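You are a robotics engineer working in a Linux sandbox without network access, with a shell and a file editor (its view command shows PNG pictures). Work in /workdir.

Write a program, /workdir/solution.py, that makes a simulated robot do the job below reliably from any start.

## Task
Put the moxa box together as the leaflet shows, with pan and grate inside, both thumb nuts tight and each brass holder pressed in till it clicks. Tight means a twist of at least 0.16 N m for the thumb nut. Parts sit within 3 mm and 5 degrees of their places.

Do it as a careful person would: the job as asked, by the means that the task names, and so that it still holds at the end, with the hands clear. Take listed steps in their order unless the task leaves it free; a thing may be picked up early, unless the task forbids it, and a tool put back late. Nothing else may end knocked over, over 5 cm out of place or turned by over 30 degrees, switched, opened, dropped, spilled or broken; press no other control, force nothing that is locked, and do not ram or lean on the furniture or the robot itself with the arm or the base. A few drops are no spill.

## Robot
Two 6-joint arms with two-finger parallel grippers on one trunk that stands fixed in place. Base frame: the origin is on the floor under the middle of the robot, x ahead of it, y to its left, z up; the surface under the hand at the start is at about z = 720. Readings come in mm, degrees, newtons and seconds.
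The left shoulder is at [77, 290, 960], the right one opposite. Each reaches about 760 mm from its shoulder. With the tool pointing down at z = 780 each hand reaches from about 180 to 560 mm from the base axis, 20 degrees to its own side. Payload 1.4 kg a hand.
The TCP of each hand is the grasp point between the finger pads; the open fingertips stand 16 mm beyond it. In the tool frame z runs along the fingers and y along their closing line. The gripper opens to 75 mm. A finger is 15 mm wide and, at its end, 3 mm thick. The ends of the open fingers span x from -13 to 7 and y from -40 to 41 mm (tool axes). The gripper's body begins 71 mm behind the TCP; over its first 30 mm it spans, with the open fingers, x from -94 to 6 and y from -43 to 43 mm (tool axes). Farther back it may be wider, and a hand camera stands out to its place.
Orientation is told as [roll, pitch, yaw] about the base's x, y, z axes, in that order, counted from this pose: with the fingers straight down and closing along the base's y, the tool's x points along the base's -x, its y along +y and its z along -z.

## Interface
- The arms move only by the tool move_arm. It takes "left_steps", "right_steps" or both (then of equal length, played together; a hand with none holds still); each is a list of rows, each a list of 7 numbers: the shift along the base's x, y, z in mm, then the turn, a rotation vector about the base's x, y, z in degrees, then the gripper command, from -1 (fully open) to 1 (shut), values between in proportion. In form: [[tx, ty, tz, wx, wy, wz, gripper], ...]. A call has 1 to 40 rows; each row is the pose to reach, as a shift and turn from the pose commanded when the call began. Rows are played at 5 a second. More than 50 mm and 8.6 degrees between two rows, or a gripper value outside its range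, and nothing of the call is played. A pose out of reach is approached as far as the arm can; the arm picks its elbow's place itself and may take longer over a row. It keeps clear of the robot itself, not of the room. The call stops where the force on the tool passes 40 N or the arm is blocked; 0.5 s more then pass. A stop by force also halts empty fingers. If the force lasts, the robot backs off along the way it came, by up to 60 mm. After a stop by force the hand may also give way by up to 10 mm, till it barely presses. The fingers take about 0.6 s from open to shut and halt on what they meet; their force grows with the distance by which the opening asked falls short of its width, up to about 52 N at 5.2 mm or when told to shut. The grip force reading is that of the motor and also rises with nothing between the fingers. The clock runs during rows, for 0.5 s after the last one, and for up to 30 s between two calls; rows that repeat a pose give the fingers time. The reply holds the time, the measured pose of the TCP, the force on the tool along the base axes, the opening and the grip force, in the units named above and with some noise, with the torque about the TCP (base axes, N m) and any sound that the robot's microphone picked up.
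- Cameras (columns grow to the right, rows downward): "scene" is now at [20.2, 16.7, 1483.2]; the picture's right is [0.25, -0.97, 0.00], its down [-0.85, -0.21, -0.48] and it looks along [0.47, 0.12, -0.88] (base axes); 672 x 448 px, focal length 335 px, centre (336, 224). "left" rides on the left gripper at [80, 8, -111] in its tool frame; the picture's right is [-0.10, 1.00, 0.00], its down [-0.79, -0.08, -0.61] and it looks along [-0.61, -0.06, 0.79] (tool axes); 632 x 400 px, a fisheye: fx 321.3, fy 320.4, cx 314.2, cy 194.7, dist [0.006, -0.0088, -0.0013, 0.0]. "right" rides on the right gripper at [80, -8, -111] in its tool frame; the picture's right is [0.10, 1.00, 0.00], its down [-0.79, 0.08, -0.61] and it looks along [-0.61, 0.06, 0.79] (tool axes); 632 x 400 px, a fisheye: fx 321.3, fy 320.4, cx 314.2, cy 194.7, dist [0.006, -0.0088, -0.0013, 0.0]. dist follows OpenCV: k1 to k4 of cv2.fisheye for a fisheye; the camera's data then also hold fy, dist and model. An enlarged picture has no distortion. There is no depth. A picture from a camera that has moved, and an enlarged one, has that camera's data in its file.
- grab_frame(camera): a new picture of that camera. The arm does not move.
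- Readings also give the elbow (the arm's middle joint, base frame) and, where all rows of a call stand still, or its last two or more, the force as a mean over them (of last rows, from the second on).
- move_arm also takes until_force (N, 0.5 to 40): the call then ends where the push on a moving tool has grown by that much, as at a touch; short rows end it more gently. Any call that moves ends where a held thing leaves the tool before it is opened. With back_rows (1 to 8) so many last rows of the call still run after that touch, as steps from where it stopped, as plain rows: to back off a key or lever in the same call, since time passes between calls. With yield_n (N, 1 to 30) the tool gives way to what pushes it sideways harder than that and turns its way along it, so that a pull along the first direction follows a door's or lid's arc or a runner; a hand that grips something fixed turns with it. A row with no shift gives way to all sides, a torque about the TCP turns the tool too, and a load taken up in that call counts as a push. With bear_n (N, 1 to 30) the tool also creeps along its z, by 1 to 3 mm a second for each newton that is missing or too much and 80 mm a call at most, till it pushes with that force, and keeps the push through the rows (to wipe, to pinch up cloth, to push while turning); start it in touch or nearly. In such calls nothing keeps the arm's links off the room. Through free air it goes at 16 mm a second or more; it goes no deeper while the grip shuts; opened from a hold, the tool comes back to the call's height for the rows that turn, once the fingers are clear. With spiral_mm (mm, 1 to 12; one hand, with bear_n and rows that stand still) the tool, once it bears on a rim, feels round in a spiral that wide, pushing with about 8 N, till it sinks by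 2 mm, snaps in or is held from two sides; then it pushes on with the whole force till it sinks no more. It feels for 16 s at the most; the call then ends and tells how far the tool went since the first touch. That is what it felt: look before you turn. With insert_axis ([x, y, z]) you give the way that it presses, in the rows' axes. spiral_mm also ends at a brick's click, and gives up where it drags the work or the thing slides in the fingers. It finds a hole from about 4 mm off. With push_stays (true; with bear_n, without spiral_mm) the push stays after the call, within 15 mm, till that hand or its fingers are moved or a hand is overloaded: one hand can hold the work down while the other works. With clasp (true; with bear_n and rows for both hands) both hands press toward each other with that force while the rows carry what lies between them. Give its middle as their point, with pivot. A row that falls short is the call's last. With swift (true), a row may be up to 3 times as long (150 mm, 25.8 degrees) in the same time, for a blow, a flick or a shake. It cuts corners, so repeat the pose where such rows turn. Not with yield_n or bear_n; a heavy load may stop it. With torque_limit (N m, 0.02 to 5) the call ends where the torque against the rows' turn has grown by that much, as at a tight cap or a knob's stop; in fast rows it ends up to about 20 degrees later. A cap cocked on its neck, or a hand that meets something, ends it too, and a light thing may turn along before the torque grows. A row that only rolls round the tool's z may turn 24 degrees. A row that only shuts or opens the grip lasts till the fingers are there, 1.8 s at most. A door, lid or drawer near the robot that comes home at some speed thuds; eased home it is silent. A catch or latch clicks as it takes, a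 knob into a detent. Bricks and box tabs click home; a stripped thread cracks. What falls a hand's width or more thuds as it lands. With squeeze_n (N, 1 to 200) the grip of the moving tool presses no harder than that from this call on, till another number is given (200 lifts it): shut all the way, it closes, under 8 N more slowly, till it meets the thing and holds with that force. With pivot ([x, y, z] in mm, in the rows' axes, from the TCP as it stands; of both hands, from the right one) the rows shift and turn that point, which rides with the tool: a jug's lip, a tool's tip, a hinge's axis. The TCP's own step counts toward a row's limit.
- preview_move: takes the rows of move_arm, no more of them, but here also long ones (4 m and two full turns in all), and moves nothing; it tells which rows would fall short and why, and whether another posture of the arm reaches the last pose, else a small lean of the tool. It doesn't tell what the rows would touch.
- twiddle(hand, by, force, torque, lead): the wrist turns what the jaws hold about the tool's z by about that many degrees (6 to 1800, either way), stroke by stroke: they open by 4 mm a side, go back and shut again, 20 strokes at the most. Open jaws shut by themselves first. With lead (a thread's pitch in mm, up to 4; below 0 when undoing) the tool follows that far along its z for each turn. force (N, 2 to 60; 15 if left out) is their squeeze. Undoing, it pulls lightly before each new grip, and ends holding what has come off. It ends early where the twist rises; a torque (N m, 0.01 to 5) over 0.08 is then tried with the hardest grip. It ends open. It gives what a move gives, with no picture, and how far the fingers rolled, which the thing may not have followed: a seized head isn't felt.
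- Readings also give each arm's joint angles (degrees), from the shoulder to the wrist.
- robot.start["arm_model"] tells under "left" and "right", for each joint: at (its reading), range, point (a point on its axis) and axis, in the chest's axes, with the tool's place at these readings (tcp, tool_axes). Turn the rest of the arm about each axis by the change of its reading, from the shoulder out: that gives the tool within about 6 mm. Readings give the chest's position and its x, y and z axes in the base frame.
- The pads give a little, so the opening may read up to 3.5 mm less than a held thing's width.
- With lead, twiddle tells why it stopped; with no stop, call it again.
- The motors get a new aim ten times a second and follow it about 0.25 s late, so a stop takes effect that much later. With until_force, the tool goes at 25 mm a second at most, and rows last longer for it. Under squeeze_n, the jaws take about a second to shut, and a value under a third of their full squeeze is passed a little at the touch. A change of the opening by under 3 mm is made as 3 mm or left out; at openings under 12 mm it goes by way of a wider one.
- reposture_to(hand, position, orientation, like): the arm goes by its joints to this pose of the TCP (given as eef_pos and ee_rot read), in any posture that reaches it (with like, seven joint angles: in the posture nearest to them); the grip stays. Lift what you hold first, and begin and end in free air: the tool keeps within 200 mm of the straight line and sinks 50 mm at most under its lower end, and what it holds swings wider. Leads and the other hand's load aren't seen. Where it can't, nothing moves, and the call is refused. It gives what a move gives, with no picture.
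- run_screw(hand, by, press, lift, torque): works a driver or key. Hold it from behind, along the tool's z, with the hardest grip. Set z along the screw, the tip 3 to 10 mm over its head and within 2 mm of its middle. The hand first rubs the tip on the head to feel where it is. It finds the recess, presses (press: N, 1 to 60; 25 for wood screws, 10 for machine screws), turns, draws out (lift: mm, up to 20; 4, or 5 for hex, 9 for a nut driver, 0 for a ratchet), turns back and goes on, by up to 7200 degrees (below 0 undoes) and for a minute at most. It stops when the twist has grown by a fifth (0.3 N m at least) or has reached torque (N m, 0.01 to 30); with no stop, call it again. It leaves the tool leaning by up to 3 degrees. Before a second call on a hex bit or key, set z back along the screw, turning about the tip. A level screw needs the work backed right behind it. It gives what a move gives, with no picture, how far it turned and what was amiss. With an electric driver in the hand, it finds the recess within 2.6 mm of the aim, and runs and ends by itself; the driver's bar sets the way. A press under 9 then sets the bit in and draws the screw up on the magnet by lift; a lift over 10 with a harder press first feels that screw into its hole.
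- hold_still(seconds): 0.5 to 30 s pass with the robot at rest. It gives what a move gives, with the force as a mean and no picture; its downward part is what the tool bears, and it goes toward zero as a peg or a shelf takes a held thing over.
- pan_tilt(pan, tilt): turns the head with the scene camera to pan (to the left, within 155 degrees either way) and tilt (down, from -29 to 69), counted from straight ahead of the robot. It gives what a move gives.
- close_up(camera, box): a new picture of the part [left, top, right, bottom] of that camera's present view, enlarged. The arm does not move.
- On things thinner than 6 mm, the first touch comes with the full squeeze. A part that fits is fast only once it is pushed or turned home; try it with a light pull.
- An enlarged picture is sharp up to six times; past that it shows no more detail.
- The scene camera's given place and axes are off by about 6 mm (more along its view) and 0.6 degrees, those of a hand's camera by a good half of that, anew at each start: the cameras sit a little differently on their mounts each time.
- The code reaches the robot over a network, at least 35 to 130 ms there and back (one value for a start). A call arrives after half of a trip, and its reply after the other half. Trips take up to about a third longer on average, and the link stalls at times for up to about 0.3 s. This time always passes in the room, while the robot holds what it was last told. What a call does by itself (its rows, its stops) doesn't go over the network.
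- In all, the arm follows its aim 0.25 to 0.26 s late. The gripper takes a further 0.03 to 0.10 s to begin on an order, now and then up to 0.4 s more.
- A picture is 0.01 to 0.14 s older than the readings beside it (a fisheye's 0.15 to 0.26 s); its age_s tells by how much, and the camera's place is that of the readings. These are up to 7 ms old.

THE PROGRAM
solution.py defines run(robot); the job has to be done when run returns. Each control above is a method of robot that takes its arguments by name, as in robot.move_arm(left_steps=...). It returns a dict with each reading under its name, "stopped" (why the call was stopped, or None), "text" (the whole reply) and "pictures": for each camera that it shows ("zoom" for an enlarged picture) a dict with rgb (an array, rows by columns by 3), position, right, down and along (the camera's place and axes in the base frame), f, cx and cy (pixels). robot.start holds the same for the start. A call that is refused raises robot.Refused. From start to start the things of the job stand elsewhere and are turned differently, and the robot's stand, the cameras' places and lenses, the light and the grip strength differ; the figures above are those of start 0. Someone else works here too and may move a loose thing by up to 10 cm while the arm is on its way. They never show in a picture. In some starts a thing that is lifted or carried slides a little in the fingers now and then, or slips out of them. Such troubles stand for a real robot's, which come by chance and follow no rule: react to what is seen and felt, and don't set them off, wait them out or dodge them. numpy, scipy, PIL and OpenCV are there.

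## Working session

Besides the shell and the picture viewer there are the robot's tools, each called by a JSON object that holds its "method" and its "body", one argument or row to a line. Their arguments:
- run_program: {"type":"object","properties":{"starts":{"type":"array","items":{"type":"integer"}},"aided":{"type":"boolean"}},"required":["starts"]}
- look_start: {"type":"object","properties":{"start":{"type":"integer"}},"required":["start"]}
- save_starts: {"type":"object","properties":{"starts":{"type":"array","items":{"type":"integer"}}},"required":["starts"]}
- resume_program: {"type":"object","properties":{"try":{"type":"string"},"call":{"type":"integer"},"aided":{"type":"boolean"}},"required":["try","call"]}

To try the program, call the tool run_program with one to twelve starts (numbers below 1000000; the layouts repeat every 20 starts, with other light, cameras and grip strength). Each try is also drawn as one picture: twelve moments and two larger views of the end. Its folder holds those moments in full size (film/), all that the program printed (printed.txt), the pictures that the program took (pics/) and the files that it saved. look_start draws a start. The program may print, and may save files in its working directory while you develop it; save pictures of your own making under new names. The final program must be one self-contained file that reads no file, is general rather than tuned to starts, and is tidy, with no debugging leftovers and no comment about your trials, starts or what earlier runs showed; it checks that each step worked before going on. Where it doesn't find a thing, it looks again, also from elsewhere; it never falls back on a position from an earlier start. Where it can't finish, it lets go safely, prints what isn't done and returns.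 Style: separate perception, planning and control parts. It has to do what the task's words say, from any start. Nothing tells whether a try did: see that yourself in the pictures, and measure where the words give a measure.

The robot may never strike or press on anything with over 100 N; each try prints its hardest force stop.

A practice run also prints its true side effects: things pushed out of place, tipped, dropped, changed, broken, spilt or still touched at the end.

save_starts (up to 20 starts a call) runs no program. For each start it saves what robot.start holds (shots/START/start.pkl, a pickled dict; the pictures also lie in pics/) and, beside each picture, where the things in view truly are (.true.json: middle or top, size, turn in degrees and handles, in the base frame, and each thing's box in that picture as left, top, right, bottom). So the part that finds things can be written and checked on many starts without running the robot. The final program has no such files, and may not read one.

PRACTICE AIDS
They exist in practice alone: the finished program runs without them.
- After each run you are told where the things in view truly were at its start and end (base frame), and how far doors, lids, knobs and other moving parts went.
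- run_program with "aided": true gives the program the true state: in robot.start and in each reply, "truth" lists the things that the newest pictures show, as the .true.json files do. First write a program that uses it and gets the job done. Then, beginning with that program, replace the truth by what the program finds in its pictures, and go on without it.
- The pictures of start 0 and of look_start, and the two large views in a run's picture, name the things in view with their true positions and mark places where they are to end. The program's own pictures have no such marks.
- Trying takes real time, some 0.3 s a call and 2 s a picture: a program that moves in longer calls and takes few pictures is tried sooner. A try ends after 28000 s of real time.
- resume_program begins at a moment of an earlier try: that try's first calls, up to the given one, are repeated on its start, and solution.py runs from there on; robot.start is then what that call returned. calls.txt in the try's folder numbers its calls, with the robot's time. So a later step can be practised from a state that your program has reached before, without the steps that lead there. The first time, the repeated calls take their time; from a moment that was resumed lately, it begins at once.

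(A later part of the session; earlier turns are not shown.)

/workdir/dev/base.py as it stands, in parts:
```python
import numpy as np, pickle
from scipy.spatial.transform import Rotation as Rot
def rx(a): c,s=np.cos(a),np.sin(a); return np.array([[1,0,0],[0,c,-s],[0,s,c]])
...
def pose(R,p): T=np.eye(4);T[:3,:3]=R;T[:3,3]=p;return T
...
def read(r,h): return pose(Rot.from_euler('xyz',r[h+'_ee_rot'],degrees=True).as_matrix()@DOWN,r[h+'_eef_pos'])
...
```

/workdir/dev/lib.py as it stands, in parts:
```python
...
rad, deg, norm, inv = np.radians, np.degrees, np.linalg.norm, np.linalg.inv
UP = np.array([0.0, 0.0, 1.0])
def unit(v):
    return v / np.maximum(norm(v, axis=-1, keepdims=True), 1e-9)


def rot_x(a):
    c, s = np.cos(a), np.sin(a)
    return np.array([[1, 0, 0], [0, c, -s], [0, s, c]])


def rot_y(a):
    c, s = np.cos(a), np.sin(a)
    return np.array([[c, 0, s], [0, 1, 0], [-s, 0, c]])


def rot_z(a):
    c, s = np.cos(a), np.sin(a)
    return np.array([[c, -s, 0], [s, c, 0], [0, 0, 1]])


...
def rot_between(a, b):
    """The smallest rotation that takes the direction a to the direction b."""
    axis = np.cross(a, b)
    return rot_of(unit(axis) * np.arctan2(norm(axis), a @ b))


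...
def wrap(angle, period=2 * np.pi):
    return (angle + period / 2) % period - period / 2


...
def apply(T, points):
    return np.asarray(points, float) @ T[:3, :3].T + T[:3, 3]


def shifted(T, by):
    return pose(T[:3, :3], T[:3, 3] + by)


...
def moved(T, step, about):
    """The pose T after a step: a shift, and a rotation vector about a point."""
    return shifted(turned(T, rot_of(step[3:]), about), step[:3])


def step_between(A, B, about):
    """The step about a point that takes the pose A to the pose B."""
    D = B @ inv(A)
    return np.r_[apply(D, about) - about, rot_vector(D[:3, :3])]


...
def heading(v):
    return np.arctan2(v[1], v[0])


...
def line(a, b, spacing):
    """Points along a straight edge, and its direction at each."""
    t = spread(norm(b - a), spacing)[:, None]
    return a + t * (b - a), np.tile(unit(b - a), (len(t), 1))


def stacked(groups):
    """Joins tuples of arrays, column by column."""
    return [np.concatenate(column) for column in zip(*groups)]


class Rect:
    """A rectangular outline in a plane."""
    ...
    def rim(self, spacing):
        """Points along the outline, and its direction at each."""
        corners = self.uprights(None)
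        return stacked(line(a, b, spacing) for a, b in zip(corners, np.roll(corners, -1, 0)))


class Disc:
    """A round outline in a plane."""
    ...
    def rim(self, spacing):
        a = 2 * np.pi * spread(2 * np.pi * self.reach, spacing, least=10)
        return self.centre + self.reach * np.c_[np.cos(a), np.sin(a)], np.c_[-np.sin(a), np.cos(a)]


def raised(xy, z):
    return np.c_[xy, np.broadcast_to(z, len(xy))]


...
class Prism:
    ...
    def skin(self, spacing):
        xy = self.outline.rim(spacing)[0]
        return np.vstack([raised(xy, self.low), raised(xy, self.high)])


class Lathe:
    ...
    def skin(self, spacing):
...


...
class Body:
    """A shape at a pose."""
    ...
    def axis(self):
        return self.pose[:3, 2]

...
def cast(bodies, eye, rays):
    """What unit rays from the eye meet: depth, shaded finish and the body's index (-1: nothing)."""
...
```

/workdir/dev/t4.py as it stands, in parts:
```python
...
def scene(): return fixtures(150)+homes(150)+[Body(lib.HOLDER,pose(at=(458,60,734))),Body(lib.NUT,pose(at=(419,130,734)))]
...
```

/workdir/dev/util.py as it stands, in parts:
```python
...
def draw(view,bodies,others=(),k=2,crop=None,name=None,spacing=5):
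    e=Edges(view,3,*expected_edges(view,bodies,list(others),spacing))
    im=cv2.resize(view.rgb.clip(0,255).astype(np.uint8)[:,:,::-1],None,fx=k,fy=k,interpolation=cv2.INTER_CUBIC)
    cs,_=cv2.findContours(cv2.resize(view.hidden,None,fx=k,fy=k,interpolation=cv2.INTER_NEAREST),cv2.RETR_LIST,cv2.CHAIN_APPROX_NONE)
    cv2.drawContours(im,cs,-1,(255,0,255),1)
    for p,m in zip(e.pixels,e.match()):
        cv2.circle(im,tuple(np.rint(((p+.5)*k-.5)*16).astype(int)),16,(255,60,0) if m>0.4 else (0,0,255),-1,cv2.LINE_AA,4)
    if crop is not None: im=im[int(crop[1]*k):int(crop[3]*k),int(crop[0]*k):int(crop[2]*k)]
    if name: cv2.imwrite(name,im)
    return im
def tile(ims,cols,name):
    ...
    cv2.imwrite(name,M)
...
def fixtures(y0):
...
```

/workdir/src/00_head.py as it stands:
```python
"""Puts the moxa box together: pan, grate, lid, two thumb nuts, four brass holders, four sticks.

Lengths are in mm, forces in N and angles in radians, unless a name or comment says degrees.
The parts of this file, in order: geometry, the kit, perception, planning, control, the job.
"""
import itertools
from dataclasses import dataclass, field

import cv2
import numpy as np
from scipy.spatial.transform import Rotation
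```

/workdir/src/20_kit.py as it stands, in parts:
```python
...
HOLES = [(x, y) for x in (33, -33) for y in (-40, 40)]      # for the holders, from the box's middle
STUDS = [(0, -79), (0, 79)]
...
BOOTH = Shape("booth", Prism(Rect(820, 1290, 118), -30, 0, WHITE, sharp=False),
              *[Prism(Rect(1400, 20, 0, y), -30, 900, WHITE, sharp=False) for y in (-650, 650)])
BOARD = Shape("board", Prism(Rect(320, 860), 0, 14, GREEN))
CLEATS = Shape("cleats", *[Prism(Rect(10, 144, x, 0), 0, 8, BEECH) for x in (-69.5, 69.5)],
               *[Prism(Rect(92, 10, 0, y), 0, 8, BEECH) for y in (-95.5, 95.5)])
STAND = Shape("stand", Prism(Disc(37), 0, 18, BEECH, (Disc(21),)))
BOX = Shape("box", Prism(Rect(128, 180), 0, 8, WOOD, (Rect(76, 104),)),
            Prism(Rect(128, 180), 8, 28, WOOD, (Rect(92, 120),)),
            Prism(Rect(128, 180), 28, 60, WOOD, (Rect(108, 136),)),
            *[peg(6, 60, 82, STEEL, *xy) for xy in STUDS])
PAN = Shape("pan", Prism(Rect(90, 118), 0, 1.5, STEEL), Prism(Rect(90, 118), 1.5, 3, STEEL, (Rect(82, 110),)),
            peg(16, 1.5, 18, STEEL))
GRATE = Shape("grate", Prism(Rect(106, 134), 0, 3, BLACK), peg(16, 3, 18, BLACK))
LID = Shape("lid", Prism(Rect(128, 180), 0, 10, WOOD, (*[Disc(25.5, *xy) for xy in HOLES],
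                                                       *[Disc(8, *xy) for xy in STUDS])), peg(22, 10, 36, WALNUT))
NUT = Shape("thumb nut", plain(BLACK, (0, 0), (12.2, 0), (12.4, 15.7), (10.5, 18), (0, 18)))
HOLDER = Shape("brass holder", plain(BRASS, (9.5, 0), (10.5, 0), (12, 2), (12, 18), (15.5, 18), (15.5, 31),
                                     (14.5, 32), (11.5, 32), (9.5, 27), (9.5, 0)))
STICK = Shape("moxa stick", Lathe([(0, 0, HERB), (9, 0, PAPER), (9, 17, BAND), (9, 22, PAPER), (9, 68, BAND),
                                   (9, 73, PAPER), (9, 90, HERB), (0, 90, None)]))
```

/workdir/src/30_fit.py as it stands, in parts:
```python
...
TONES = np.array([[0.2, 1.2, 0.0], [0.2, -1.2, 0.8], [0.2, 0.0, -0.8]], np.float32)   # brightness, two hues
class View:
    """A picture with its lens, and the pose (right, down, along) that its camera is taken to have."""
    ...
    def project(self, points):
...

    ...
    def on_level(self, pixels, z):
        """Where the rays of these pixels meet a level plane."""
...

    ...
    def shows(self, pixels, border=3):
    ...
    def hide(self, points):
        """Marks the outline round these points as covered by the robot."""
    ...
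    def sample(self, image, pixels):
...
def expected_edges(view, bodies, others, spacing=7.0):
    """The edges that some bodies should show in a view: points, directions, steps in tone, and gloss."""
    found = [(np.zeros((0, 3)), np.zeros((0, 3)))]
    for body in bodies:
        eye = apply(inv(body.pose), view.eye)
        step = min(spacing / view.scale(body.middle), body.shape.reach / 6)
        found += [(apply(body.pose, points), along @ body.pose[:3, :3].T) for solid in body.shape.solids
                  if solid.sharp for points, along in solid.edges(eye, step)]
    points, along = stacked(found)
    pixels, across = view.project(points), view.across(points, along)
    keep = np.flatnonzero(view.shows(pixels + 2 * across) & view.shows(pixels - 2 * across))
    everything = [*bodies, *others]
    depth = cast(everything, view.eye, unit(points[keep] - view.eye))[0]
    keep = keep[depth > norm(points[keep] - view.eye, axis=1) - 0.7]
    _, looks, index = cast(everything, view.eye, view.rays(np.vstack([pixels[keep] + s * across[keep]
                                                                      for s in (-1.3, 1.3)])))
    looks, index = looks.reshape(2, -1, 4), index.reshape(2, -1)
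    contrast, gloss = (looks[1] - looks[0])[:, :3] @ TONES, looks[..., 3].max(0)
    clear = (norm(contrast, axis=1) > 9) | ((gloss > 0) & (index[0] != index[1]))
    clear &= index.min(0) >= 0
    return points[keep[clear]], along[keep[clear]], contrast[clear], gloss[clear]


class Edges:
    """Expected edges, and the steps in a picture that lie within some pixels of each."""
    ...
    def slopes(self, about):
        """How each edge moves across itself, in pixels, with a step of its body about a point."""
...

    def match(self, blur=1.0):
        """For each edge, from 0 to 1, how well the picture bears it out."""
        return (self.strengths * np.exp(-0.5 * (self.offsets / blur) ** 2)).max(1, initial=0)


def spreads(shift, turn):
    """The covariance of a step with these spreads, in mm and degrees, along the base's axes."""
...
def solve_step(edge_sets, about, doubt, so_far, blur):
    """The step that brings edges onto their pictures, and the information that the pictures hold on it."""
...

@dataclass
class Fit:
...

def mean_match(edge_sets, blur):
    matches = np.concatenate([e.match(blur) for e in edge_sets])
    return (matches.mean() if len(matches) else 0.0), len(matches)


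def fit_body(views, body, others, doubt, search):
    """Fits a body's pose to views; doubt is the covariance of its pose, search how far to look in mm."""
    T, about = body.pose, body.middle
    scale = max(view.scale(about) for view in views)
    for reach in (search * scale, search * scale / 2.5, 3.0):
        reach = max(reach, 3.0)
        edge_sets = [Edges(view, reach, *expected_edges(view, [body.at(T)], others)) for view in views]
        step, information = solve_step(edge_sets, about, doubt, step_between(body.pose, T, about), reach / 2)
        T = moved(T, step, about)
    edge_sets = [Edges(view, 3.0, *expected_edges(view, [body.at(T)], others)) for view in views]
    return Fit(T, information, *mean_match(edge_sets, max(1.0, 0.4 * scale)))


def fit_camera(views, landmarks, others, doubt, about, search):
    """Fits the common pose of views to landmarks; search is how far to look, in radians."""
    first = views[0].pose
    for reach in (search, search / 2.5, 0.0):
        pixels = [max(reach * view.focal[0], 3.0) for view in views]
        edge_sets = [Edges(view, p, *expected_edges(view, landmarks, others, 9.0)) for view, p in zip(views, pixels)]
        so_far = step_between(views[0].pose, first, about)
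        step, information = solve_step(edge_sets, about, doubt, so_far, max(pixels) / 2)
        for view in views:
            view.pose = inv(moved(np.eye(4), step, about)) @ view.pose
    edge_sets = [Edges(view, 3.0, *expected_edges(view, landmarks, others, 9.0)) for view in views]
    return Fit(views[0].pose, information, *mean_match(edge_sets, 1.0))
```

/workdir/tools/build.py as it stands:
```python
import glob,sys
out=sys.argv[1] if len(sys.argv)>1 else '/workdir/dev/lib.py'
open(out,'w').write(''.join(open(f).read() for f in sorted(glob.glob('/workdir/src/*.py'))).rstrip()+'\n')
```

View /workdir/v/a.png

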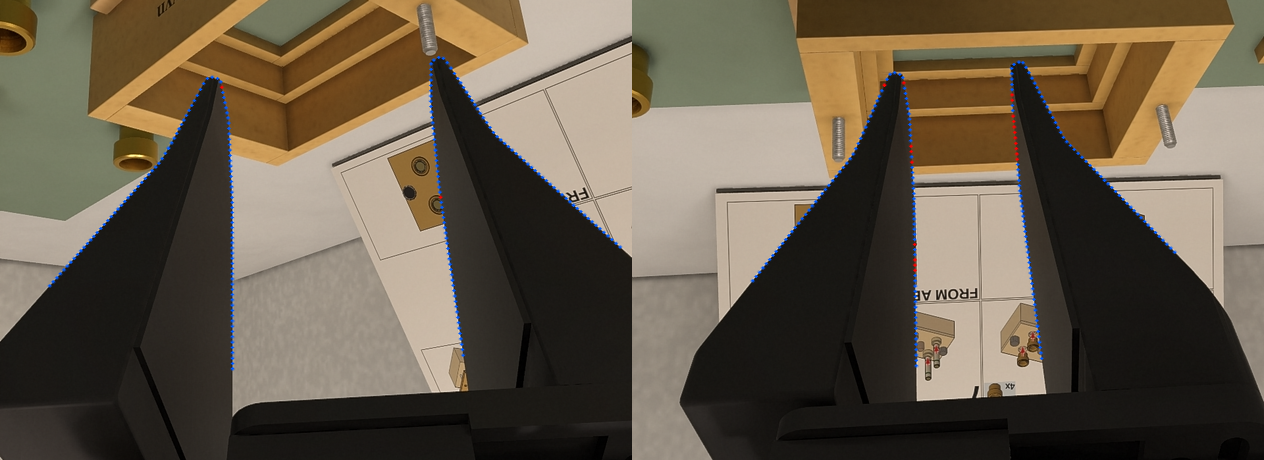

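```bash
cd /workdir && cat >> src/20_kit.py <<'E'

PLATES = (PAN, GRATE, LID)
COUNTS = {PAN: 1, GRATE: 1, LID: 1, NUT: 2, HOLDER: 4, STICK: 4}


@dataclass(eq=False)
class Seat:
    """The place of one part: on the box, or on the part that fills another seat."""
    shape: Shape
    place: tuple
    depth: float                # how far the part goes in after it first meets the seat
    host: "Seat" = None
    part: Body = None
    done: bool = False


class Scene:
    """The work board with what is fixed to it, the parts that are seated, and those that lie about."""

    def __init__(self, board_pose):
        self.pose = board_pose
        self.booth = Body(BOOTH, board_pose)
        self.box = Body(BOX, board_pose @ pose(at=(80, 0, 14)))
        self.stands = [Body(STAND, board_pose @ pose(at=(-10, -205 - 63 * i, 14))) for i in range(4)]
        self.fixtures = [Body(BOARD, board_pose), Body(CLEATS, self.box.pose), self.box, *self.stands]
        self.loose = []
        lid = Seat(LID, (0, 0, 60), 22)
        holders = [Seat(HOLDER, (*xy, -8), 18, lid) for xy in HOLES]
        self.seats = [Seat(PAN, (0, 0, 8), 20), Seat(GRATE, (0, 0, 28), 32), lid,
                      *[Seat(NUT, (*xy, 70), 12) for xy in STUDS], *holders,
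                      *[Seat(STICK, (0, 0, 2), 30, holder) for holder in holders]]

    @property
    def seated(self):
        return [seat.part for seat in self.seats if seat.part]

    def bodies(self, *but):
        return [b for b in (self.booth, *self.fixtures, *self.seated, *self.loose) if b not in but]

    def host(self, seat):
        return seat.host.part if seat.host else self.box

    def goal(self, seat):
        return Body(seat.shape, self.host(seat).pose @ pose(at=seat.place))

    def missing(self, shape):
        return COUNTS[shape] - sum(body.shape is shape for body in self.bodies())

    def heights(self, points, *but):
        """The height of the topmost surface under or over each point."""
        eye = points.mean(0) + 1e5 * UP
        rays = unit(points - eye)
        return np.maximum(eye[2] + cast(self.bodies(*but), eye, rays)[0] * rays[:, 2], self.pose[2, 3])
E
cat > src/25_robot.py <<'E'


# ======================================================================================
# The robot's own shape
# ======================================================================================

DOWN = np.diag([-1.0, 1.0, -1.0])       # the tool's axes when it points straight down
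OPEN = 75.0

# A finger's outline as its camera sees it: x, distance from the pad, z (tool axes).
FINGER_OUTLINE = np.array([(7, 20, -43), (7, 7.8, -14), (7, 3, 13), (6.2, 2.4, 16), (5.2, 0.3, 16), (-4.4, 0, 14),
                           (-10.4, 0, 8), (-16.6, 0, 1), (-24.6, 0.5, -8), (-40.7, 1.6, -26)])
# A finger's sections: z, the x of its back, its thickness.
FINGER_SECTIONS = [(16, -4, 3), (12, -7, 3.5), (8, -11, 4), (3, -15, 5), (-3, -20, 6), (-10, -27, 7), (-18, -34, 10),
                   (-27, -43, 14), (-37, -58, 18), (-48, -88, 23), (-60, -88, 24), (-71, -88, 24)]


def aimed(azimuth, lean):
    """The tool's axes when it leans from straight down toward an azimuth, with its camera trailing."""
    return rot_z(azimuth) @ rot_y(-lean) @ DOWN


def finger(points, width, side):
    return (np.asarray(points, float) + [0, width / 2, 0]) * [1, side, 1]


@functools.cache
def hand_balls(width):
    """Balls that cover the hand, with a margin that grows toward the wrist: centres (tool axes) and radii."""
    rings = []
    for z, back, thickness in FINGER_SECTIONS:
        xy = Rect(7 - back, thickness, (7 + back) / 2, thickness / 2).rim(3.0 + 0.15 * (16 - z))[0]
        xy = np.vstack([xy, [(x, y) for x in (7, back) for y in (0, thickness)]])
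        rings += [(finger(raised(xy, z), width, side), np.full(len(xy), 0.06 * (16 - z))) for side in (-1, 1)]
    body = [(x, y, -86, 19) for x in range(-80, -7, 18) for y in (-32, -11, 11, 32)]
    camera = [(80, 0, -111, 20), *[(x, 0, -111, 9) for x in range(10, 70, 10)]]
    wrist = [(-44, 0, z, 46) for z in (-120, -145, -170)]
    rest = np.array(body + camera + wrist, float)
    return stacked([*rings, (rest[:, :3], rest[:, 3])])


class Linkage:
    """An arm as it is drawn. Its joints: swing, shoulder, elbow, wrist pitch, wrist yaw, roll."""
    LOW, HIGH = rad([[-148, -88, 2, -88, -88, -118], [148, 118, 175, 88, 88, 118]])
    STIFFNESS = np.array([80, 80, 80, 10, 10, 10]) * 1e3        # N mm to the radian
    OFFSET, UPPER, FORE, WRIST, HAND = 20.0, 264.0, np.array([245.0, 0, 60]), 74.0, np.array([44, 0, 166.3])
    LOWER, KINK = norm(FORE), np.arctan2(FORE[2], FORE[0])
    FLANGE = rot_y(np.pi / 2)

    def __init__(self, side):
        self.outward = 1 if side == "left" else -1
        self.base = np.array([60.0, 300 * self.outward, 960])

    def frames(self, q):
        """A point on each joint's axis, the axes, and the tool's pose."""
        swing = rot_z(q[0])
        shoulder = self.base + swing[:, 0] * self.OFFSET
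        elbow = shoulder + swing @ rot_y(q[1])[:, 2] * self.UPPER
        wrist = elbow + swing @ rot_y(q[1] + q[2] - np.pi / 2) @ self.FORE
        pitch = swing @ rot_y(q[1] + q[2] + q[3] - np.pi / 2)
        knuckle = wrist + pitch[:, 0] * self.WRIST
        R = pitch @ rot_z(q[4]) @ rot_x(q[5]) @ self.FLANGE
        return (np.array([self.base, shoulder, elbow, wrist, knuckle, knuckle]),
                np.array([UP, swing[:, 1], swing[:, 1], swing[:, 1], pitch[:, 2], R[:, 2]]),
                pose(R, knuckle + R @ self.HAND))

    def tool(self, q):
        return self.frames(q)[2]

    def jacobian(self, q, point):
        """The step about a point on the tool that each joint makes."""
        points, axes, _ = self.frames(q)
        return np.r_[np.cross(axes, point - points).T, axes.T]

    def loads(self, q):
        """Roughly, the torque of the arm's own weight on the shoulder, elbow and wrist joints, in N m."""
        points, axes, T = self.frames(q)
        ends = np.vstack([points[1:], T[:3, 3]])
        middles, weights = (ends[1:] + ends[:-1]) / 2, np.array([13, 10, 4, 4, 8]) * 1e-3
        moments = np.array([weights[j:] @ (middles[j:] - points[j + 1]) for j in range(4)])
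        return moments[:, 0] * axes[1:5, 1] - moments[:, 1] * axes[1:5, 0]

    def solve(self, T):
        """The joints for a tool pose, or None where it is out of reach."""
        R = T[:3, :3]
        p = T[:3, 3] - R @ self.HAND - self.base
        swing = heading(p)
        z = R[:, 2] @ rot_z(swing)
        pitch, yaw = np.arctan2(-z[2], z[0]), np.arcsin(np.clip(z[1], -1, 1))
        rolled = (rot_z(swing) @ rot_y(pitch) @ rot_z(yaw)).T @ R @ self.FLANGE.T
        out, up = np.hypot(p[0], p[1]) - self.OFFSET - self.WRIST * np.cos(pitch), p[2] + self.WRIST * np.sin(pitch)
        cosine = (out ** 2 + up ** 2 - self.UPPER ** 2 - self.LOWER ** 2) / (2 * self.UPPER * self.LOWER)
        if abs(cosine) > 1:
            return None
        bend = np.arccos(cosine)
        shoulder = np.arctan2(out, up) - np.arctan2(self.LOWER * np.sin(bend), self.UPPER + self.LOWER * cosine)
        elbow = bend + self.KINK
        return np.array([swing, shoulder, elbow, wrap(pitch - shoulder - elbow + np.pi / 2), yaw,
                         np.arctan2(rolled[2, 1], rolled[1, 1])])

    def slack(self, q):
        """How far the joints are from the nearest stop, or the elbow from being nearly straight."""
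        if q is None:
            return -np.pi
        return min((q - self.LOW).min(), (self.HIGH - q).min(), q[2] - self.KINK - rad(14))
E
cat > src/35_calibration.py <<'E'


# ======================================================================================
# Perception: where the hands and the cameras truly are
# ======================================================================================

class Calibration:
    """A Kalman filter for what lies between an arm's readings and the true poses of its tool and camera."""
    OFFSETS, SAG, BASE, MOUNT, REST = slice(0, 6), slice(6, 10), slice(10, 16), slice(16, 22), slice(22, 28)
    SPREADS = np.r_[rad([2.2] * 6 + [0.3] * 4), 8, 8, 6, rad([0.7, 0.7, 0.1]), 4, 3, 5, rad([0.3] * 3),
                    0.6, 0.6, 0.6, rad([0.2] * 3)]

    def __init__(self, linkage, mount):
        self.linkage, self.drawn_mount = linkage, mount
        self.state, self.covariance = np.zeros(len(self.SPREADS)), np.diag(self.SPREADS ** 2)
        self.last = None

    def bend(self, q, x):
        return x[self.OFFSETS] + np.r_[0, x[self.SAG] * self.linkage.loads(q), 0]

    def tool(self, q, x=None):
        x = self.state if x is None else x
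        T = moved(self.linkage.tool(q + self.bend(q, x)), x[self.BASE], self.linkage.base)
        return moved(T, x[self.REST], T[:3, 3])

    def mount(self, x=None):
        return moved(self.drawn_mount, (self.state if x is None else x)[self.MOUNT], self.drawn_mount[:3, 3])

    def joints(self, T):
        """The readings at which the tool truly has a pose, or None where it is out of reach."""
        x = self.state
        q = self.linkage.solve(inv(moved(np.eye(4), x[self.BASE], self.linkage.base))
                               @ moved(T, -x[self.REST], T[:3, 3]))
        return None if q is None else q - self.bend(q - self.bend(q, x), x)

    def arrive(self, q):
        """What the model leaves unexplained holds only near the posture where it was seen."""
        kept = 0.0 if self.last is None else 0.95 * np.exp(-norm(q - self.last) / 0.8)
        self.last = q
        self.state[self.REST] *= kept
        self.covariance[self.REST] *= kept
        self.covariance[:, self.REST] *= kept
        self.covariance[self.REST, self.REST] += np.diag((1 - kept ** 2) * self.SPREADS[self.REST] ** 2)

    def learn(self, views, camera_of, expected, about, slack=1.0):
        """Fits the views' pose to the expected edges; camera_of gives that pose for a state."""
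        prior = camera_of(self.state)
        H = np.column_stack([step_between(prior, camera_of(self.state + nudge), about)
                             for nudge in np.diag(self.SPREADS / 100)]) / (self.SPREADS / 100)
        doubt = H @ self.covariance @ H.T + spreads(0.15, 0.04) * slack ** 2
        for view in views:
            view.pose = prior
        fit = fit_camera(views, expected, doubt, about)
        if fit.match < 0.5 or fit.count < 40:
            for view in views:
                view.pose = prior
            return False
        gain = self.covariance @ H.T @ inv(doubt)
        self.state = self.state + gain @ step_between(prior, fit.pose, about)
        self.covariance = self.covariance - gain @ (doubt - inv(fit.information + inv(doubt))) @ gain.T
        return True


class Camera:
    """Takes pictures, and gives each its true pose and the outline of what the robot covers."""

    def __init__(self, robot, name):
        self.robot, self.name = robot, name

    def frame(self):
        return self.placed(View(self.robot.grab_frame(camera=self.name)["pictures"][self.name]))

    def enlarge(self, whole, middle, size):
        size = np.minimum(size, whole.size)
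        corner = np.clip(middle - size / 2, 0, whole.size - size)
        box = [int(v) for v in np.r_[corner, corner + size]]
        return self.placed(View(self.robot.close_up(camera=self.name, box=box)["pictures"]["zoom"]))

    def zoom(self, whole, points, most):
        """An enlarged picture, at most so many times, that holds these points."""
        pixels = whole.project(points)
        form = np.full(2, whole.size[0]) if whole.fisheye else whole.size
        share = max(1 / most, 1.25 * (np.ptp(pixels, axis=0) / form).max())
        return self.enlarge(whole, (pixels.min(0) + pixels.max(0)) / 2, form * min(share, (whole.size / form).min()))


class HandCamera(Camera):
    def __init__(self, robot, arm):
        super().__init__(robot, arm.side)
        self.arm, self.model = arm, arm.model

    def placed(self, view):
        T, width = self.arm.tool, self.arm.width
        view.pose = T @ self.model.mount()
        view.hidden[:] = 0
        tip, root = FINGER_OUTLINE[1:], [*FINGER_OUTLINE[[0, 1, 8, 9]], (7, 25, -52), (7, 25, -71), (-88, 25, -48),
                                         (-60, 0, -48), (7, 0, -71)]
        for points, side in itertools.product((tip, root), (-1, 1)):
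            view.hide(apply(T, np.vstack([finger(points + np.array(margin), width, side)
                                          for margin in ((0.3, 0.4, 0.4), (0, -0.4, 0))])))
        view.hide(apply(T, list(itertools.product((-94, 8), (-60, -20, 20, 60), (-57, -101)))))
        if view.fisheye:
            rows, columns = np.indices(view.hidden.shape)
            view.hidden[np.hypot(columns - view.centre[0], rows - view.centre[1]) > 1.04 * view.focal[0]] = 1
        return view

    def learn_mount(self, whole):
        """Finds how the camera sits on the hand, from the outlines of the empty fingers."""
        outlines = [finger(FINGER_OUTLINE, self.arm.width, side)[::side] for side in (-1, 1)]
        view = self.zoom(whole, apply(self.arm.tool, np.vstack(outlines)), 3)
        view.hidden[:] = 0
        points, along = stacked(line(a, b, 1.2) for outline in outlines for a, b in zip(outline, outline[1:]))

        def expected(view):
            shown = view.shows(view.project(points))
            return points[shown], along[shown], np.tile([-50.0, 0, 0], (shown.sum(), 1)), np.zeros(shown.sum())

        return self.model.learn([view], self.model.mount, expected, np.zeros(3))

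    def learn_pose(self, views, scene, held=None):
        """Finds where the hand truly is, from the things in the views that stay put."""
        q = self.arm.joints
        self.model.arrive(q)
        landmarks = scene.fixtures + [part for part in scene.seated if part.shape is LID]
        others = scene.bodies(*landmarks) + ([held] if held else [])
        found = any(self.model.learn(views, lambda x: self.model.tool(q, x) @ self.model.mount(x),
                                     lambda view: expected_edges(view, landmarks, others, 9.0),
                                     self.arm.tool[:3, 3], slack) for slack in (1, 25))
        for view in views:
            self.placed(view)
        return found


class HeadCamera(Camera):
    def __init__(self, robot, arms):
        super().__init__(robot, "scene")
        self.arms, self.error = arms, np.eye(4)

    def placed(self, view):
        view.pose = view.given @ self.error
        view.hidden[:] = 0
        ball = unit(np.array([p for p in itertools.product((-1, 0, 1), repeat=3) if any(p)], float))
        for arm in self.arms:
            joints = arm.linkage.frames(arm.joints)[0]
            for a, b in zip(joints[:4], joints[1:]):
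                view.hide(np.vstack([a + 60 * ball, b + 60 * ball]))
            centres, radii = hand_balls(OPEN)
            view.hide(np.vstack(apply(arm.tool, centres[::2])[:, None] + (radii[::2, None, None] + 14) * ball))
        return view

    def tiles(self, whole, points):
        """Enlarged pictures that together hold these points."""
        pixels, size = whole.project(points).clip(0, whole.size), whole.size / 3
        low, high = pixels.min(0) + size / 2, pixels.max(0) - size / 2
        columns, rows = (np.linspace(a, b, 1 + int(np.ceil(max(b - a, 0) / (s - 4)))) for a, b, s in zip(low, high, size))
        return [self.enlarge(whole, np.array(middle), size) for middle in itertools.product(columns, rows)]

    def learn_pose(self, scene):
        """Ties the camera to the scene's fixtures."""
        whole = self.frame()
        views = [whole, *self.tiles(whole, scene.fixtures[0].skin)]
        others = scene.bodies(*scene.fixtures)
        for chosen, doubt in (([whole], spreads(8, 1)), (views[1:], spreads(3, 0.5))):
            fit = fit_camera(chosen, lambda view: expected_edges(view, scene.fixtures, others, 9.0), doubt,
                             scene.box.middle)
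            self.error = inv(whole.given) @ fit.pose
            for view in views:
                self.placed(view)
        return fit.match > 0.45
E
python3 - <<'E'
s=open('/workdir/src/30_fit.py').read()
a=s.index('def fit_camera')
s=s[:a]+'''def fit_camera(views, expected, doubt, about):
    """Fits the common pose of views to the edges that are expected in each; doubt is its covariance."""
    first = views[0].pose
    search = 3 * np.sqrt(np.trace(doubt[3:, 3:]) / 3 + np.trace(doubt[:3, :3]) / 3 / norm(about - first[:3, 3]) ** 2)
    search = min(search, 0.14) * max(view.focal[0] for view in views)
    for reach in np.geomspace(max(search, 4.0), 3.0, 2 + int(search > 8) + int(search > 25)):
        edge_sets = [Edges(view, reach, *expected(view)) for view in views]
        step, information = solve_step(edge_sets, about, doubt, step_between(views[0].pose, first, about), reach / 2)
        for view in views:
            view.pose = inv(moved(np.eye(4), step, about)) @ view.pose
    return Fit(views[0].pose, information, *mean_match(edge_sets, step, about, 1.0))
'''
s=s.replace('''def mean_match(edge_sets, blur):
    matches = np.concatenate([e.match(blur) for e in edge_sets])
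    return (matches.mean() if len(matches) else 0.0), len(matches)
''','''def mean_match(edge_sets, step, about, blur):
    matches = np.concatenate([[], *[e.match(e.slopes(about) @ step, blur) for e in edge_sets if len(e)]])
    return (matches.mean() if len(matches) else 0.0), len(matches)
''')
s=s.replace('''    def match(self, blur=1.0):
        """For each edge, from 0 to 1, how well the picture bears it out."""
        return (self.strengths * np.exp(-0.5 * (self.offsets / blur) ** 2)).max(1, initial=0)
''','''    def match(self, moves, blur):
        """For edges moved by so much: how well the picture bears each out, from 0 to 1."""
        return (self.strengths * np.exp(-0.5 * ((self.offsets - moves[:, None]) / blur) ** 2)).max(1)
''')
a=s.index('def fit_body');b=s.index('def fit_camera')
s=s[:a]+'''def fit_body(views, body, others, doubt, search, rounds=3):
    """Fits a body's pose to views; doubt is the covariance of its pose, search how far to look in mm."""
    T, about = body.pose, body.middle
    scale = max(view.scale(about) for view in views)
    for reach in np.geomspace(max(search * scale, 3.0), 3.0, rounds):
        edge_sets = [Edges(view, reach, *expected_edges(view, [body.at(T)], others)) for view in views]
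        step, information = solve_step(edge_sets, about, doubt, step_between(body.pose, T, about), reach / 2)
        T = moved(T, step, about)
    return Fit(T, information, *mean_match(edge_sets, step, about, max(1.0, 0.4 * scale)))


'''+s[b:]
s=s.replace('''    keep = np.flatnonzero(view.shows(pixels + 2 * across) & view.shows(pixels - 2 * across))
''','''    keep = np.flatnonzero(view.shows(pixels + 2 * across) & view.shows(pixels - 2 * across))
    if not len(keep):
        return points[keep], along[keep], np.zeros((0, 3)), np.zeros(0)
''')
open('/workdir/src/30_fit.py','w').write(s)
s=open('/workdir/src/00_head.py').read().replace('import itertools','import functools\nimport itertools').replace('dataclass, field','dataclass').replace('from scipy.spatial','from scipy.optimize import linprog\nfrom scipy.spatial')
open('/workdir/src/00_head.py','w').write(s)
s=open('/workdir/dev/util.py').read().replace("e.match())","e.match(np.zeros(len(e)),max(1,.4*view.scale(bodies[0].middle))) if len(e) else [])")
open('/workdir/dev/util.py','w').write(s)
E
cat > src/40_survey.py <<'E'


# ======================================================================================
# Perception: finding the board and the loose parts
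# ======================================================================================

TABLE_HEIGHT = 720.0
WORK_AREA = np.array([[-275.0, -600], [290, 560]])      # corners on the table, from the board's middle
CELL = 2.5


def balanced(rgb, seen):
    """Colours with the light's cast taken out; walls and table are nearly grey."""
    shown = rgb[seen]
    bright = shown[(shown.min(1) > np.percentile(shown.min(1), 60)) & (shown.max(1) < 252)]
    return rgb / np.median(bright / bright[:, 1:2], axis=0) if len(bright) > 100 else rgb


def find_board(view):
    """The rough pose of the green work board, or None."""
    r, g, b = np.moveaxis(balanced(cv2.blur(view.rgb, (3, 3)), view.hidden == 0), -1, 0)
    green = (g - (r + b) / 2 > 0.06 * g) & (g > r) & (g > 45) & (view.hidden == 0)
    green = cv2.morphologyEx(green.astype(np.uint8), cv2.MORPH_OPEN, np.ones((3, 3)))
    count, labels, stats, _ = cv2.connectedComponentsWithStats(green)
    large = [k for k in range(1, count) if stats[k, cv2.CC_STAT_AREA] > 400]
    if not large:
        return None
    points = view.on_level(np.argwhere(np.isin(labels, large))[:, ::-1], TABLE_HEIGHT + 14)
    middle, size, angle = cv2.minAreaRect(points[:, :2].astype(np.float32))
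    if abs(min(size) - 320) > 40 or abs(max(size) - 860) > 70:
        return None
    return pose(rot_z(wrap(rad(angle if size[0] < size[1] else angle + 90), np.pi)), (*middle, TABLE_HEIGHT))


class Chart:
    """What pictures from one eye show of the work area, laid out flat."""

    def __init__(self, views, scene):
        xs, ys = (np.arange(a, b, CELL) for a, b in WORK_AREA.T)
        self.points = apply(scene.pose, np.stack(np.broadcast_arrays(xs[None], ys[:, None], 16.0), -1))
        self.eye, self.yaw = views[0].eye, heading(scene.pose[:, 0])
        rgb, self.seen = np.zeros(self.points.shape, np.float32), np.zeros(self.points.shape[:2], bool)
        for view in views:
            pixels = view.project(self.points)
            shown = view.shows(pixels, 1)
            rgb[shown] = view.sample(cv2.blur(view.rgb, (2, 2)), pixels + 0.5)[shown]
            self.seen |= shown
        self.rgb = balanced(rgb, self.seen).astype(np.float32) if self.seen.any() else rgb

    def cue(self, shape):
        """From 0 to 1, how much each cell has the colour that marks a shape."""
        r, g, b = np.moveaxis(self.rgb + 6, -1, 0)
        bright, warm = self.rgb.max(2) + 6, (r - b) / r
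        around = cv2.morphologyEx(bright, cv2.MORPH_CLOSE, np.ones((21, 21)))
        cue = {PAN: lambda: np.minimum((0.3 - warm) * 8, (0.09 - (2 * g - r - b) / (2 * g)) * 25),
               GRATE: lambda: (0.6 - bright / np.median(bright[self.seen])) * 5,
               LID: lambda: (warm - 0.2) * 8,
               NUT: lambda: np.minimum((0.7 - bright / around) * 4, (0.45 - warm) * 6),
               HOLDER: lambda: (warm - 0.5) * 4,
               STICK: lambda: ((g - r) / g - 0.2) * 6}[shape]()
        return np.clip(cue, 0, 1) * self.seen

    def peaks(self, score, least, apart):
        """The cells, best first, that beat all others within so many mm."""
        size = int(2 * apart / CELL) | 1
        cells = np.argwhere((score > least) & (score >= cv2.dilate(score, np.ones((size, size)))))
        return sorted(map(tuple, cells), key=lambda cell: -score[cell])

    def spots(self, shape):
        """Where small parts of a shape may be, best first; each with no known heading."""
        score = cv2.GaussianBlur(self.cue(shape).astype(np.float32), (0, 0), (3 if shape is STICK else 7) / CELL)
        return [(self.points[cell], None) for cell in self.peaks(score, 0.15 if shape is STICK else 0.3, 12)]

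    def rectangles(self, shape):
        """Where a plate may be, and its heading, best first."""
        tones = self.rgb @ TONES
        dx, dy = (cv2.Sobel(tones, cv2.CV_32F, *order) / 4 for order in ((1, 0), (0, 1)))
        xx, xy, yy = ((a * b).sum(2) for a, b in ((dx, dx), (dx, dy), (dy, dy)))
        inner = cv2.erode(self.seen.astype(np.uint8), np.ones((3, 3)))
        half, cue = shape.solids[0].outline.half / CELL, self.cue(shape).astype(np.float32)
        grid = np.stack(np.meshgrid(*[np.arange(-50, 51)] * 2), -1)
        yaws, scores = rad(np.arange(0, 180, 6)), []
        for yaw in yaws:
            local, score = grid @ rot_z(yaw)[:2, :2], 1.0
            for k, (c, s) in enumerate(rot_z(yaw)[:2, :2].T):
                square = np.sqrt(np.maximum(c * c * xx + 2 * c * s * xy + s * s * yy, 0))
                steps = np.clip((square - 0.7 * np.sqrt(xx + yy)) / 4, 0, 1).astype(np.float32) * inner
                steps = cv2.dilate(steps, np.ones((3, 3)))
                for sign in (-1, 1):
                    side = (abs(local[..., k] - sign * half[k]) < 0.8) & (abs(local[..., 1 - k]) < half[1 - k])
                    score = score * (0.1 + cv2.filter2D(steps, -1, side / side.sum()))
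            inside = np.all(abs(local) < half, axis=-1)
            scores.append(np.abs(score) ** 0.25 * (0.3 + 0.7 * cv2.filter2D(cue, -1, inside / inside.sum())))
        best, turn = np.max(scores, 0), np.argmax(scores, 0)
        return [(self.points[cell], self.yaw + yaws[turn[cell]]) for cell in self.peaks(best, 0.3, 25)]


def postures(shape, yaw):
    """The ways in which a part may have come to rest."""
    if shape in PLATES:
        return [rot_z(yaw)]
    tilts = {NUT: {0: 1, 45: 8, 90: 12}, HOLDER: {0: 1, 180: 1, 81: 14}, STICK: {90: 24}}[shape]
    return [rot_z(2 * np.pi * k / n) @ rot_y(rad(tilt)) for tilt, n in tilts.items() for k in range(n)]


def rested(scene, body):
    """The body let down on what is under it; a plate may tip over an edge."""
    if body.shape not in PLATES:
        under = scene.heights(body.middle + raised(Disc(8).rim(9)[0], 0)).max()
        return body.at(shifted(body.pose, UP * (under - body.skin[:, 2].min())))
    half = body.shape.solids[0].outline.half - 3
    local = raised(np.array(list(itertools.product(*np.linspace(-half, half, 13).T))), 0)
    plane = linprog([0, 0, 1], -np.c_[local[:, :2], np.ones(len(local))], -scene.heights(apply(body.pose, local)),
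                    bounds=(None, None)).x
    R = body.pose[:3, :3] @ rot_between(UP, unit(np.r_[-plane[:2], 1]))
    return body.at(pose(R, (*body.pose[:2, 3], plane[2])))


def guesses(scene, shape, eye, point, yaw):
    """The resting poses of a part whose mark lies on the ray from the eye through a point."""
    mark = UP * {STICK: 19.5}.get(shape, shape.solids[0].high / 2 if shape in PLATES else shape.height / 2)
    ray = unit(point - eye)
    first_hit = eye[2] + ray[2] * min(cast(scene.bodies(), eye, ray[None])[0][0], norm(point - eye) + 50)
    found = []
    for R, level in itertools.product(postures(shape, yaw), {round(first_hit), TABLE_HEIGHT, TABLE_HEIGHT + 14}):
        level -= (shape.skin @ R[2] - mark @ R[2]).min()
        for _ in range(2):
            at = eye + ray * (level - eye[2]) / ray[2]
            body = rested(scene, Body(shape, pose(R, at - R @ mark)))
            level = apply(body.pose, mark)[2]
        if abs(level - at[2]) < 3 and not any(np.allclose(body.pose, b.pose, atol=0.2) for b in found):
            found.append(body)
    return found


def resting_doubt(body, shift):
    """The covariance of the pose of a part that was seen to rest somewhere."""
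    if body.shape in PLATES:
        return spreads([shift, shift, 1 + 3 * (body.tilt > 0.02)], [1 + 4 * (body.tilt > 0.02)] * 2 + [4])
    standing = abs(body.axis[2]) > 0.999
    return spreads([shift, shift, 0.7 if standing else 1.5], 1 if standing else [6, 6, 12])


def identify(scene, views, bodies):
    """The guess that fits the views best, with its match."""
    others = scene.bodies()

    def tried(body, search, rounds):
        fit = fit_body(views, body, others, resting_doubt(body, 4), search, rounds)
        return fit.match * min(1, fit.count / 15) + 0.04 * (body.tilt < 0.01), body.at(fit.pose)

    rough = sorted((tried(body, 7, 1) for body in bodies), key=lambda pair: -pair[0])
    return max((tried(body, 4, 3) for _, body in rough[:4]), key=lambda pair: pair[0], default=(0, None))


def in_stands(scene, camera, whole):
    """Notes the sticks that stand in their stands."""
    for stand in scene.stands:
        stick = Body(STICK, stand.pose)
        if scene.missing(STICK) and not any(norm(b.middle - stick.middle) < 20 for b in scene.loose):
            fit = fit_body([camera.zoom(whole, stick.skin, 6)], stick, scene.bodies(), spreads([1, 1, 0.5], 2), 4)
            if fit.match > 0.4 and fit.count > 15:
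                scene.loose.append(stick.at(fit.pose))


def search(scene, camera, whole, views):
    """Looks in the views for all parts whose place isn't known, and notes those that it finds."""
    in_stands(scene, camera, whole)
    wanted = [shape for shape in (LID, GRATE, PAN, HOLDER, NUT, STICK) if scene.missing(shape)]
    chart = Chart(views, scene) if wanted else None
    for shape in wanted:
        failures = 0
        for point, yaw in chart.rectangles(shape) if shape in PLATES else chart.spots(shape):
            if not scene.missing(shape) or failures > 3:
                break
            if explained(scene, shape, chart.eye, point):
                continue
            bodies = guesses(scene, shape, chart.eye, point, yaw)
            if bodies:
                view = camera.zoom(whole, np.vstack([body.skin for body in bodies]), 3 if whole.fisheye else 6)
                match, body = identify(scene, [view], bodies)
                if match > 0.45 and not any(norm(body.middle - b.middle) < 12 for b in scene.loose):
                    scene.loose.append(body)
                else:
                    failures += 1


def explained(scene, shape, eye, point):
    """Whether a thing that is known already accounts for what shows at a point."""
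    bodies = scene.bodies()
    _, looks, index = cast(bodies, eye, unit(point + raised(Disc(8).rim(9)[0], 0) - eye))
    if shape is NUT:
        return np.mean(looks[:, :3].max(1) < 120) > 0.5
    return np.mean([k >= 0 and bodies[k].shape is shape for k in index]) > 0.5


def still_there(scene, views, body):
    """Whether the views bear a body out, or don't show its place."""
    fit = fit_body(views, body, scene.bodies(body), spreads(0.7, 1), 2, 1)
    return fit.match > 0.35 or fit.count < 8


def survey(scene, head):
    """Brings the list of loose parts up to date with the head's camera."""
    whole = head.frame()
    corners = apply(scene.pose, list(itertools.product(*WORK_AREA.T, [0])))
    views = head.tiles(whole, corners)
    scene.loose = [body for body in scene.loose if still_there(scene, views, body)]
    search(scene, head, whole, views)
E
cat > dev/fake.py <<'E'
from util import *
import base
class FakeArm:
    def __init__(s,side,r):
        s.side=side;s.linkage=Linkage(side);s.set(r)
        s.model=Calibration(s.linkage,pose(np.array([[-0.0975,-0.7872,-0.6089],[0.9952,-0.0771,-0.0596],[0,-0.6119,0.791]]),(81.36,6.99,-110.84)) if side=='left' else pose(np.array([[0.0973,-0.7872,-0.609],[0.9953,0.0769,0.0596],[0,-0.6119,0.791]]),(80.62,-7.29,-111.73)))
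        s.model.drawn_mount[:3,:3]=Rotation.from_matrix(s.model.drawn_mount[:3,:3]).as_matrix()
    def set(s,r): s.joints=s.linkage.solve(base.read(r,s.side));s.width=r[s.side+'_width']
    @property
    def tool(s): return s.model.tool(s.joints)
class Fake:
    def __init__(s,lg):
        s.lg=lg;s.n=0;f=lg['frame'];k=672/111;s.k=k
        s.big=cv2.resize(f['rgb'],None,fx=k,fy=k,interpolation=cv2.INTER_CUBIC)
        for b,p in lg['tiles']:
            kk=p['f']/f['f'];M=np.array([[k/kk,0,k*f['cx']-k/kk*p['cx']],[0,k/kk,k*f['cy']-k/kk*p['cy']]])
            cv2.warpAffine(p['rgb'],M,s.big.shape[1::-1],s.big,cv2.INTER_LINEAR,cv2.BORDER_TRANSPARENT)
    def grab_frame(s,camera):
        s.n+=1;return {'pictures':{camera:s.lg['frame'] if camera=='scene' else s.hand[0]}}
    def close_up(s,camera,box):
        s.n+=1
        if camera!='scene': return {'pictures':{'zoom':s.hand[1]}}
        f=dict(s.lg['frame']);z=672/(box[2]-box[0]);a=z/s.k
        src=cv2.GaussianBlur(s.big,(0,0),.4/a) if a<.7 else s.big
        f['rgb']=cv2.warpAffine(src,np.array([[a,0,-z*box[0]+(a-1)/2],[0,a,-z*box[1]+(a-1)/2]]),(672,448))
        f['f']*=z;f['cx']=(f['cx']-box[0])*z;f['cy']=(f['cy']-box[1])*z;f.pop('fy',None)
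        return {'pictures':{'zoom':f}}
def compare(scene,truth,y0,verbose=False):
    W=pose(at=(488,y0,720))@inv(scene.pose);out=[]
    for t in truth:
        c=[b for b in scene.loose+scene.seated if b.shape.name.split()[-1]==t['name'].split()[-1]]
        if t['name'].split()[-1] in('board','box'): continue
        if not c: out.append(f"MISSING {t['name']}");continue
        b=min(c,key=lambda b:norm(apply(W,b.middle)-t['centre']));e=apply(W,b.middle)-t['centre']
        if verbose or norm(e)>2.5 or abs(deg(b.tilt)-t['tilt'])>6: out.append(f"{t['name']} {t['centre']} t{t['tilt']}: {e.round(1)} t{deg(b.tilt):.0f} h{deg(heading(b.axis)):.0f}")
    return out
E
cat > dev/u6.py <<'E'
from fake import *
import glob
for f in sorted(glob.glob('runs/009_*/log.pkl')):
    if len(sys.argv)>1 and f.split('start')[1].split('/')[0] not in sys.argv[1:]: continue
    lg=pickle.load(open(f,'rb'));R=Fake(lg);arms=[FakeArm(s,lg['parked']) for s in('left','right')]
    t=time.time();head=HeadCamera(R,arms);T=find_board(head.frame());sc=Scene(T);ok=head.learn_pose(sc);t1=time.time()
    survey(sc,head);t2=time.time();n=R.n;survey(sc,head)
    print(f[5:16],ok,(T[:3,3]-[488,lg['y0'],720]).round(1),f'{t1-t:.1f} {t2-t1:.1f} {time.time()-t2:.1f}s',n,R.n-n,len(sc.loose),*compare(sc,lg['truth'],lg['y0']),sep=' | ')
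E
python3 tools/build.py; python3 dev/u6.py
```

```text
009_start0/ | True | [ 3.7 -4.2  0. ] | 0.9 5.0 1.4s | 26 | 11 | 9 | thumb nut [319.0, 183.0, 732.0] t87: [ 0.8  1.  -3.3] t87 h-179 | MISSING brass holder | MISSING brass holder | MISSING brass holder | MISSING brass holder
009_start1/ | True | [-10.6  -0.1   0. ] | 0.8 5.9 0.4s | 28 | 7 | 13 | ash pan [388.0, 340.0, 743.0] t0: [ 1.3  2.  -2.6] t1 h-32 | brass holder [297.0, 36.0, 734.0] t81: [278.9  -8.9  15.3] t0 h-135 | brass holder [575.0, -164.0, 750.0] t0: [  0.9 191.1  -0.7] t0 h-135
009_start11 | True | [-8.1  2.4  0. ] | 0.4 4.9 1.5s | 24 | 11 | 9 | ember grate [393.0, 500.0, 743.0] t0: [ 0.7  1.9 -1.6] t0 h-152 | MISSING brass holder | MISSING brass holder | MISSING brass holder | MISSING brass holder
009_start12 | True | [-19.7  -4.5   0. ] | 0.5 5.7 1.7s | 26 | 11 | 11 | ash pan [316.0, 219.0, 741.0] t10: [ 2.8  2.6 -8.6] t11 h178 | thumb nut [416.0, 107.0, 743.0] t0: [ 0.7  0.3 -1.3] t9 h-155 | brass holder [293.0, -131.0, 736.0] t0: [343.5 231.   20.2] t88 h1 | brass holder [314.0, 18.0, 736.0] t0: [322.5  82.   20.2] t88 h1 | brass holder [581.0, -164.0, 750.0] t0: [ 55.5 264.    6.2] t88 h1 | brass holder [291.0, -257.0, 736.0] t0: [345.5 357.   20.2] t88 h1
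009_start13 | True | [-13.1  -0.2   0. ] | 0.8 5.0 1.5s | 26 | 11 | 9 | ash pan [290.0, 111.0, 737.0] t8: [ 3.   0.7 -7.4] t8 h-177 | thumb nut [425.0, 134.0, 743.0] t0: [-1.2 -0.3  1.7] t8 h-165 | MISSING brass holder | MISSING brass holder | MISSING brass holder | MISSING brass holder
009_start14 | True | [-12.1  -4.5   0. ] | 0.4 5.8 0.3s | 24 | 5 | 13 | ash pan [310.0, 265.0, 740.0] t10: [ 2.8  3.3 -8.8] t11 h177 | ember grate [393.0, 550.0, 743.0] t0: [ 1.1  2.3 -1.9] t0 h-128 | brass holder [411.0, -138.0, 750.0] t0: [-28.7  78.6  -1.6] t1 h36 | brass holder [289.0, -190.0, 736.0] t0: [ 93.3 130.6  12.4] t1 h36
009_start17 | True | [-5.7  2.5  0. ] | 0.4 5.7 0.5s | 26 | 7 | 13 | ash pan [388.0, 240.0, 743.0] t0: [ 2.7  2.  -4.7] t1 h22 | brass holder [427.0, -67.0, 750.0] t0: [ -35.3 -108.7   -2.1] t0 h-4 | brass holder [336.0, -358.0, 750.0] t0: [ 55.7 182.3  -2.1] t0 h-4
009_start18 | True | [  6.  -16.6   0. ] | 0.4 6.0 1.4s | 24 | 9 | 12 | ember grate [393.0, 500.0, 743.0] t0: [ 0.9  1.9 -1.6] t0 h-158 | thumb nut [337.0, 117.0, 743.0] t0: [ 0.3  0.3 -4. ] t77 h-162 | brass holder [265.0, -238.0, 736.0] t180: [-21.9 165.8  -2.5] t81 h-43 | brass holder [557.0, -140.0, 750.0] t0: [ 80.2 241.3   6.4] t85 h5 | brass holder [349.0, -337.0, 736.0] t180: [-105.9  264.8   -2.5] t81 h-43
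009_start2/ | True | [1.9 3.9 0. ] | 0.4 6.1 0.3s | 25 | 5 | 13 | ash pan [388.0, 390.0, 743.0] t0: [ 2.1  2.3 -3.6] t1 h25 | ember grate [393.0, 550.0, 743.0] t0: [ 0.9  1.8 -1.5] t0 h-104 | thumb nut [365.0, 227.0, 743.0] t0: [-2.8 -1.5  4.3] t50 h-146 | thumb nut [314.0, 210.0, 734.0] t40: [48.2 15.5 13.3] t50 h-146 | brass holder [333.0, 46.0, 750.0] t0: [-24.7  82.5 -15.9] t1 h-120 | brass holder [473.0, 39.0, 750.0] t0: [-164.7   89.5  -15.9] t1 h-120
009_start3/ | True | [2.6 2.2 0. ] | 0.4 5.2 0.3s | 23 | 5 | 13 | ash pan [396.0, 212.0, 743.0] t0: [ 1.7  0.8 -4.1] t1 h-18 | ember grate [393.0, 500.0, 743.0] t0: [ 1.   2.1 -1.9] t0 h-162 | brass holder [364.0, 98.0, 750.0] t0: [ 21.2 -89.9  -1.3] t0 h-41
009_start4/ | True | [-7.3 -7.8  0. ] | 0.5 5.1 1.6s | 24 | 11 | 9 | ash pan [388.0, 240.0, 743.0] t0: [ 1.6  1.6 -4. ] t1 h59 | thumb nut [432.0, 63.0, 743.0] t0: [-1.7 -0.3  2.2] t7 h-170 | MISSING brass holder | MISSING brass holder | MISSING brass holder | MISSING brass holder
009_start6/ | True | [ 8.6 11.8  0. ] | 0.4 6.2 1.9s | 25 | 8 | 12 | ash pan [388.0, 340.0, 743.0] t0: [ 2.9  2.9 -5.3] t0 h21 | ember grate [393.0, 500.0, 743.0] t0: [ 0.9  2.  -1.7] t0 h-165 | thumb nut [361.0, 232.0, 743.0] t0: [-0.2  0.2 -0.7] t6 h-160 | thumb nut [363.0, 153.0, 743.0] t0: [-0.8 -0.1  0.9] t8 h-148 | brass holder [347.0, 25.0, 750.0] t0: [289.6  86.    6.5] t84 h13 | brass holder [330.0, -220.0, 750.0] t0: [   3.2 -117.1  -18.6] t82 h-167 | brass holder [293.0, -156.0, 736.0] t0: [  40.2 -181.1   -4.6] t82 h-167 | brass holder [333.0, -336.0, 734.0] t81: [ 0.2 -1.1 -2.6] t82 h-167
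```

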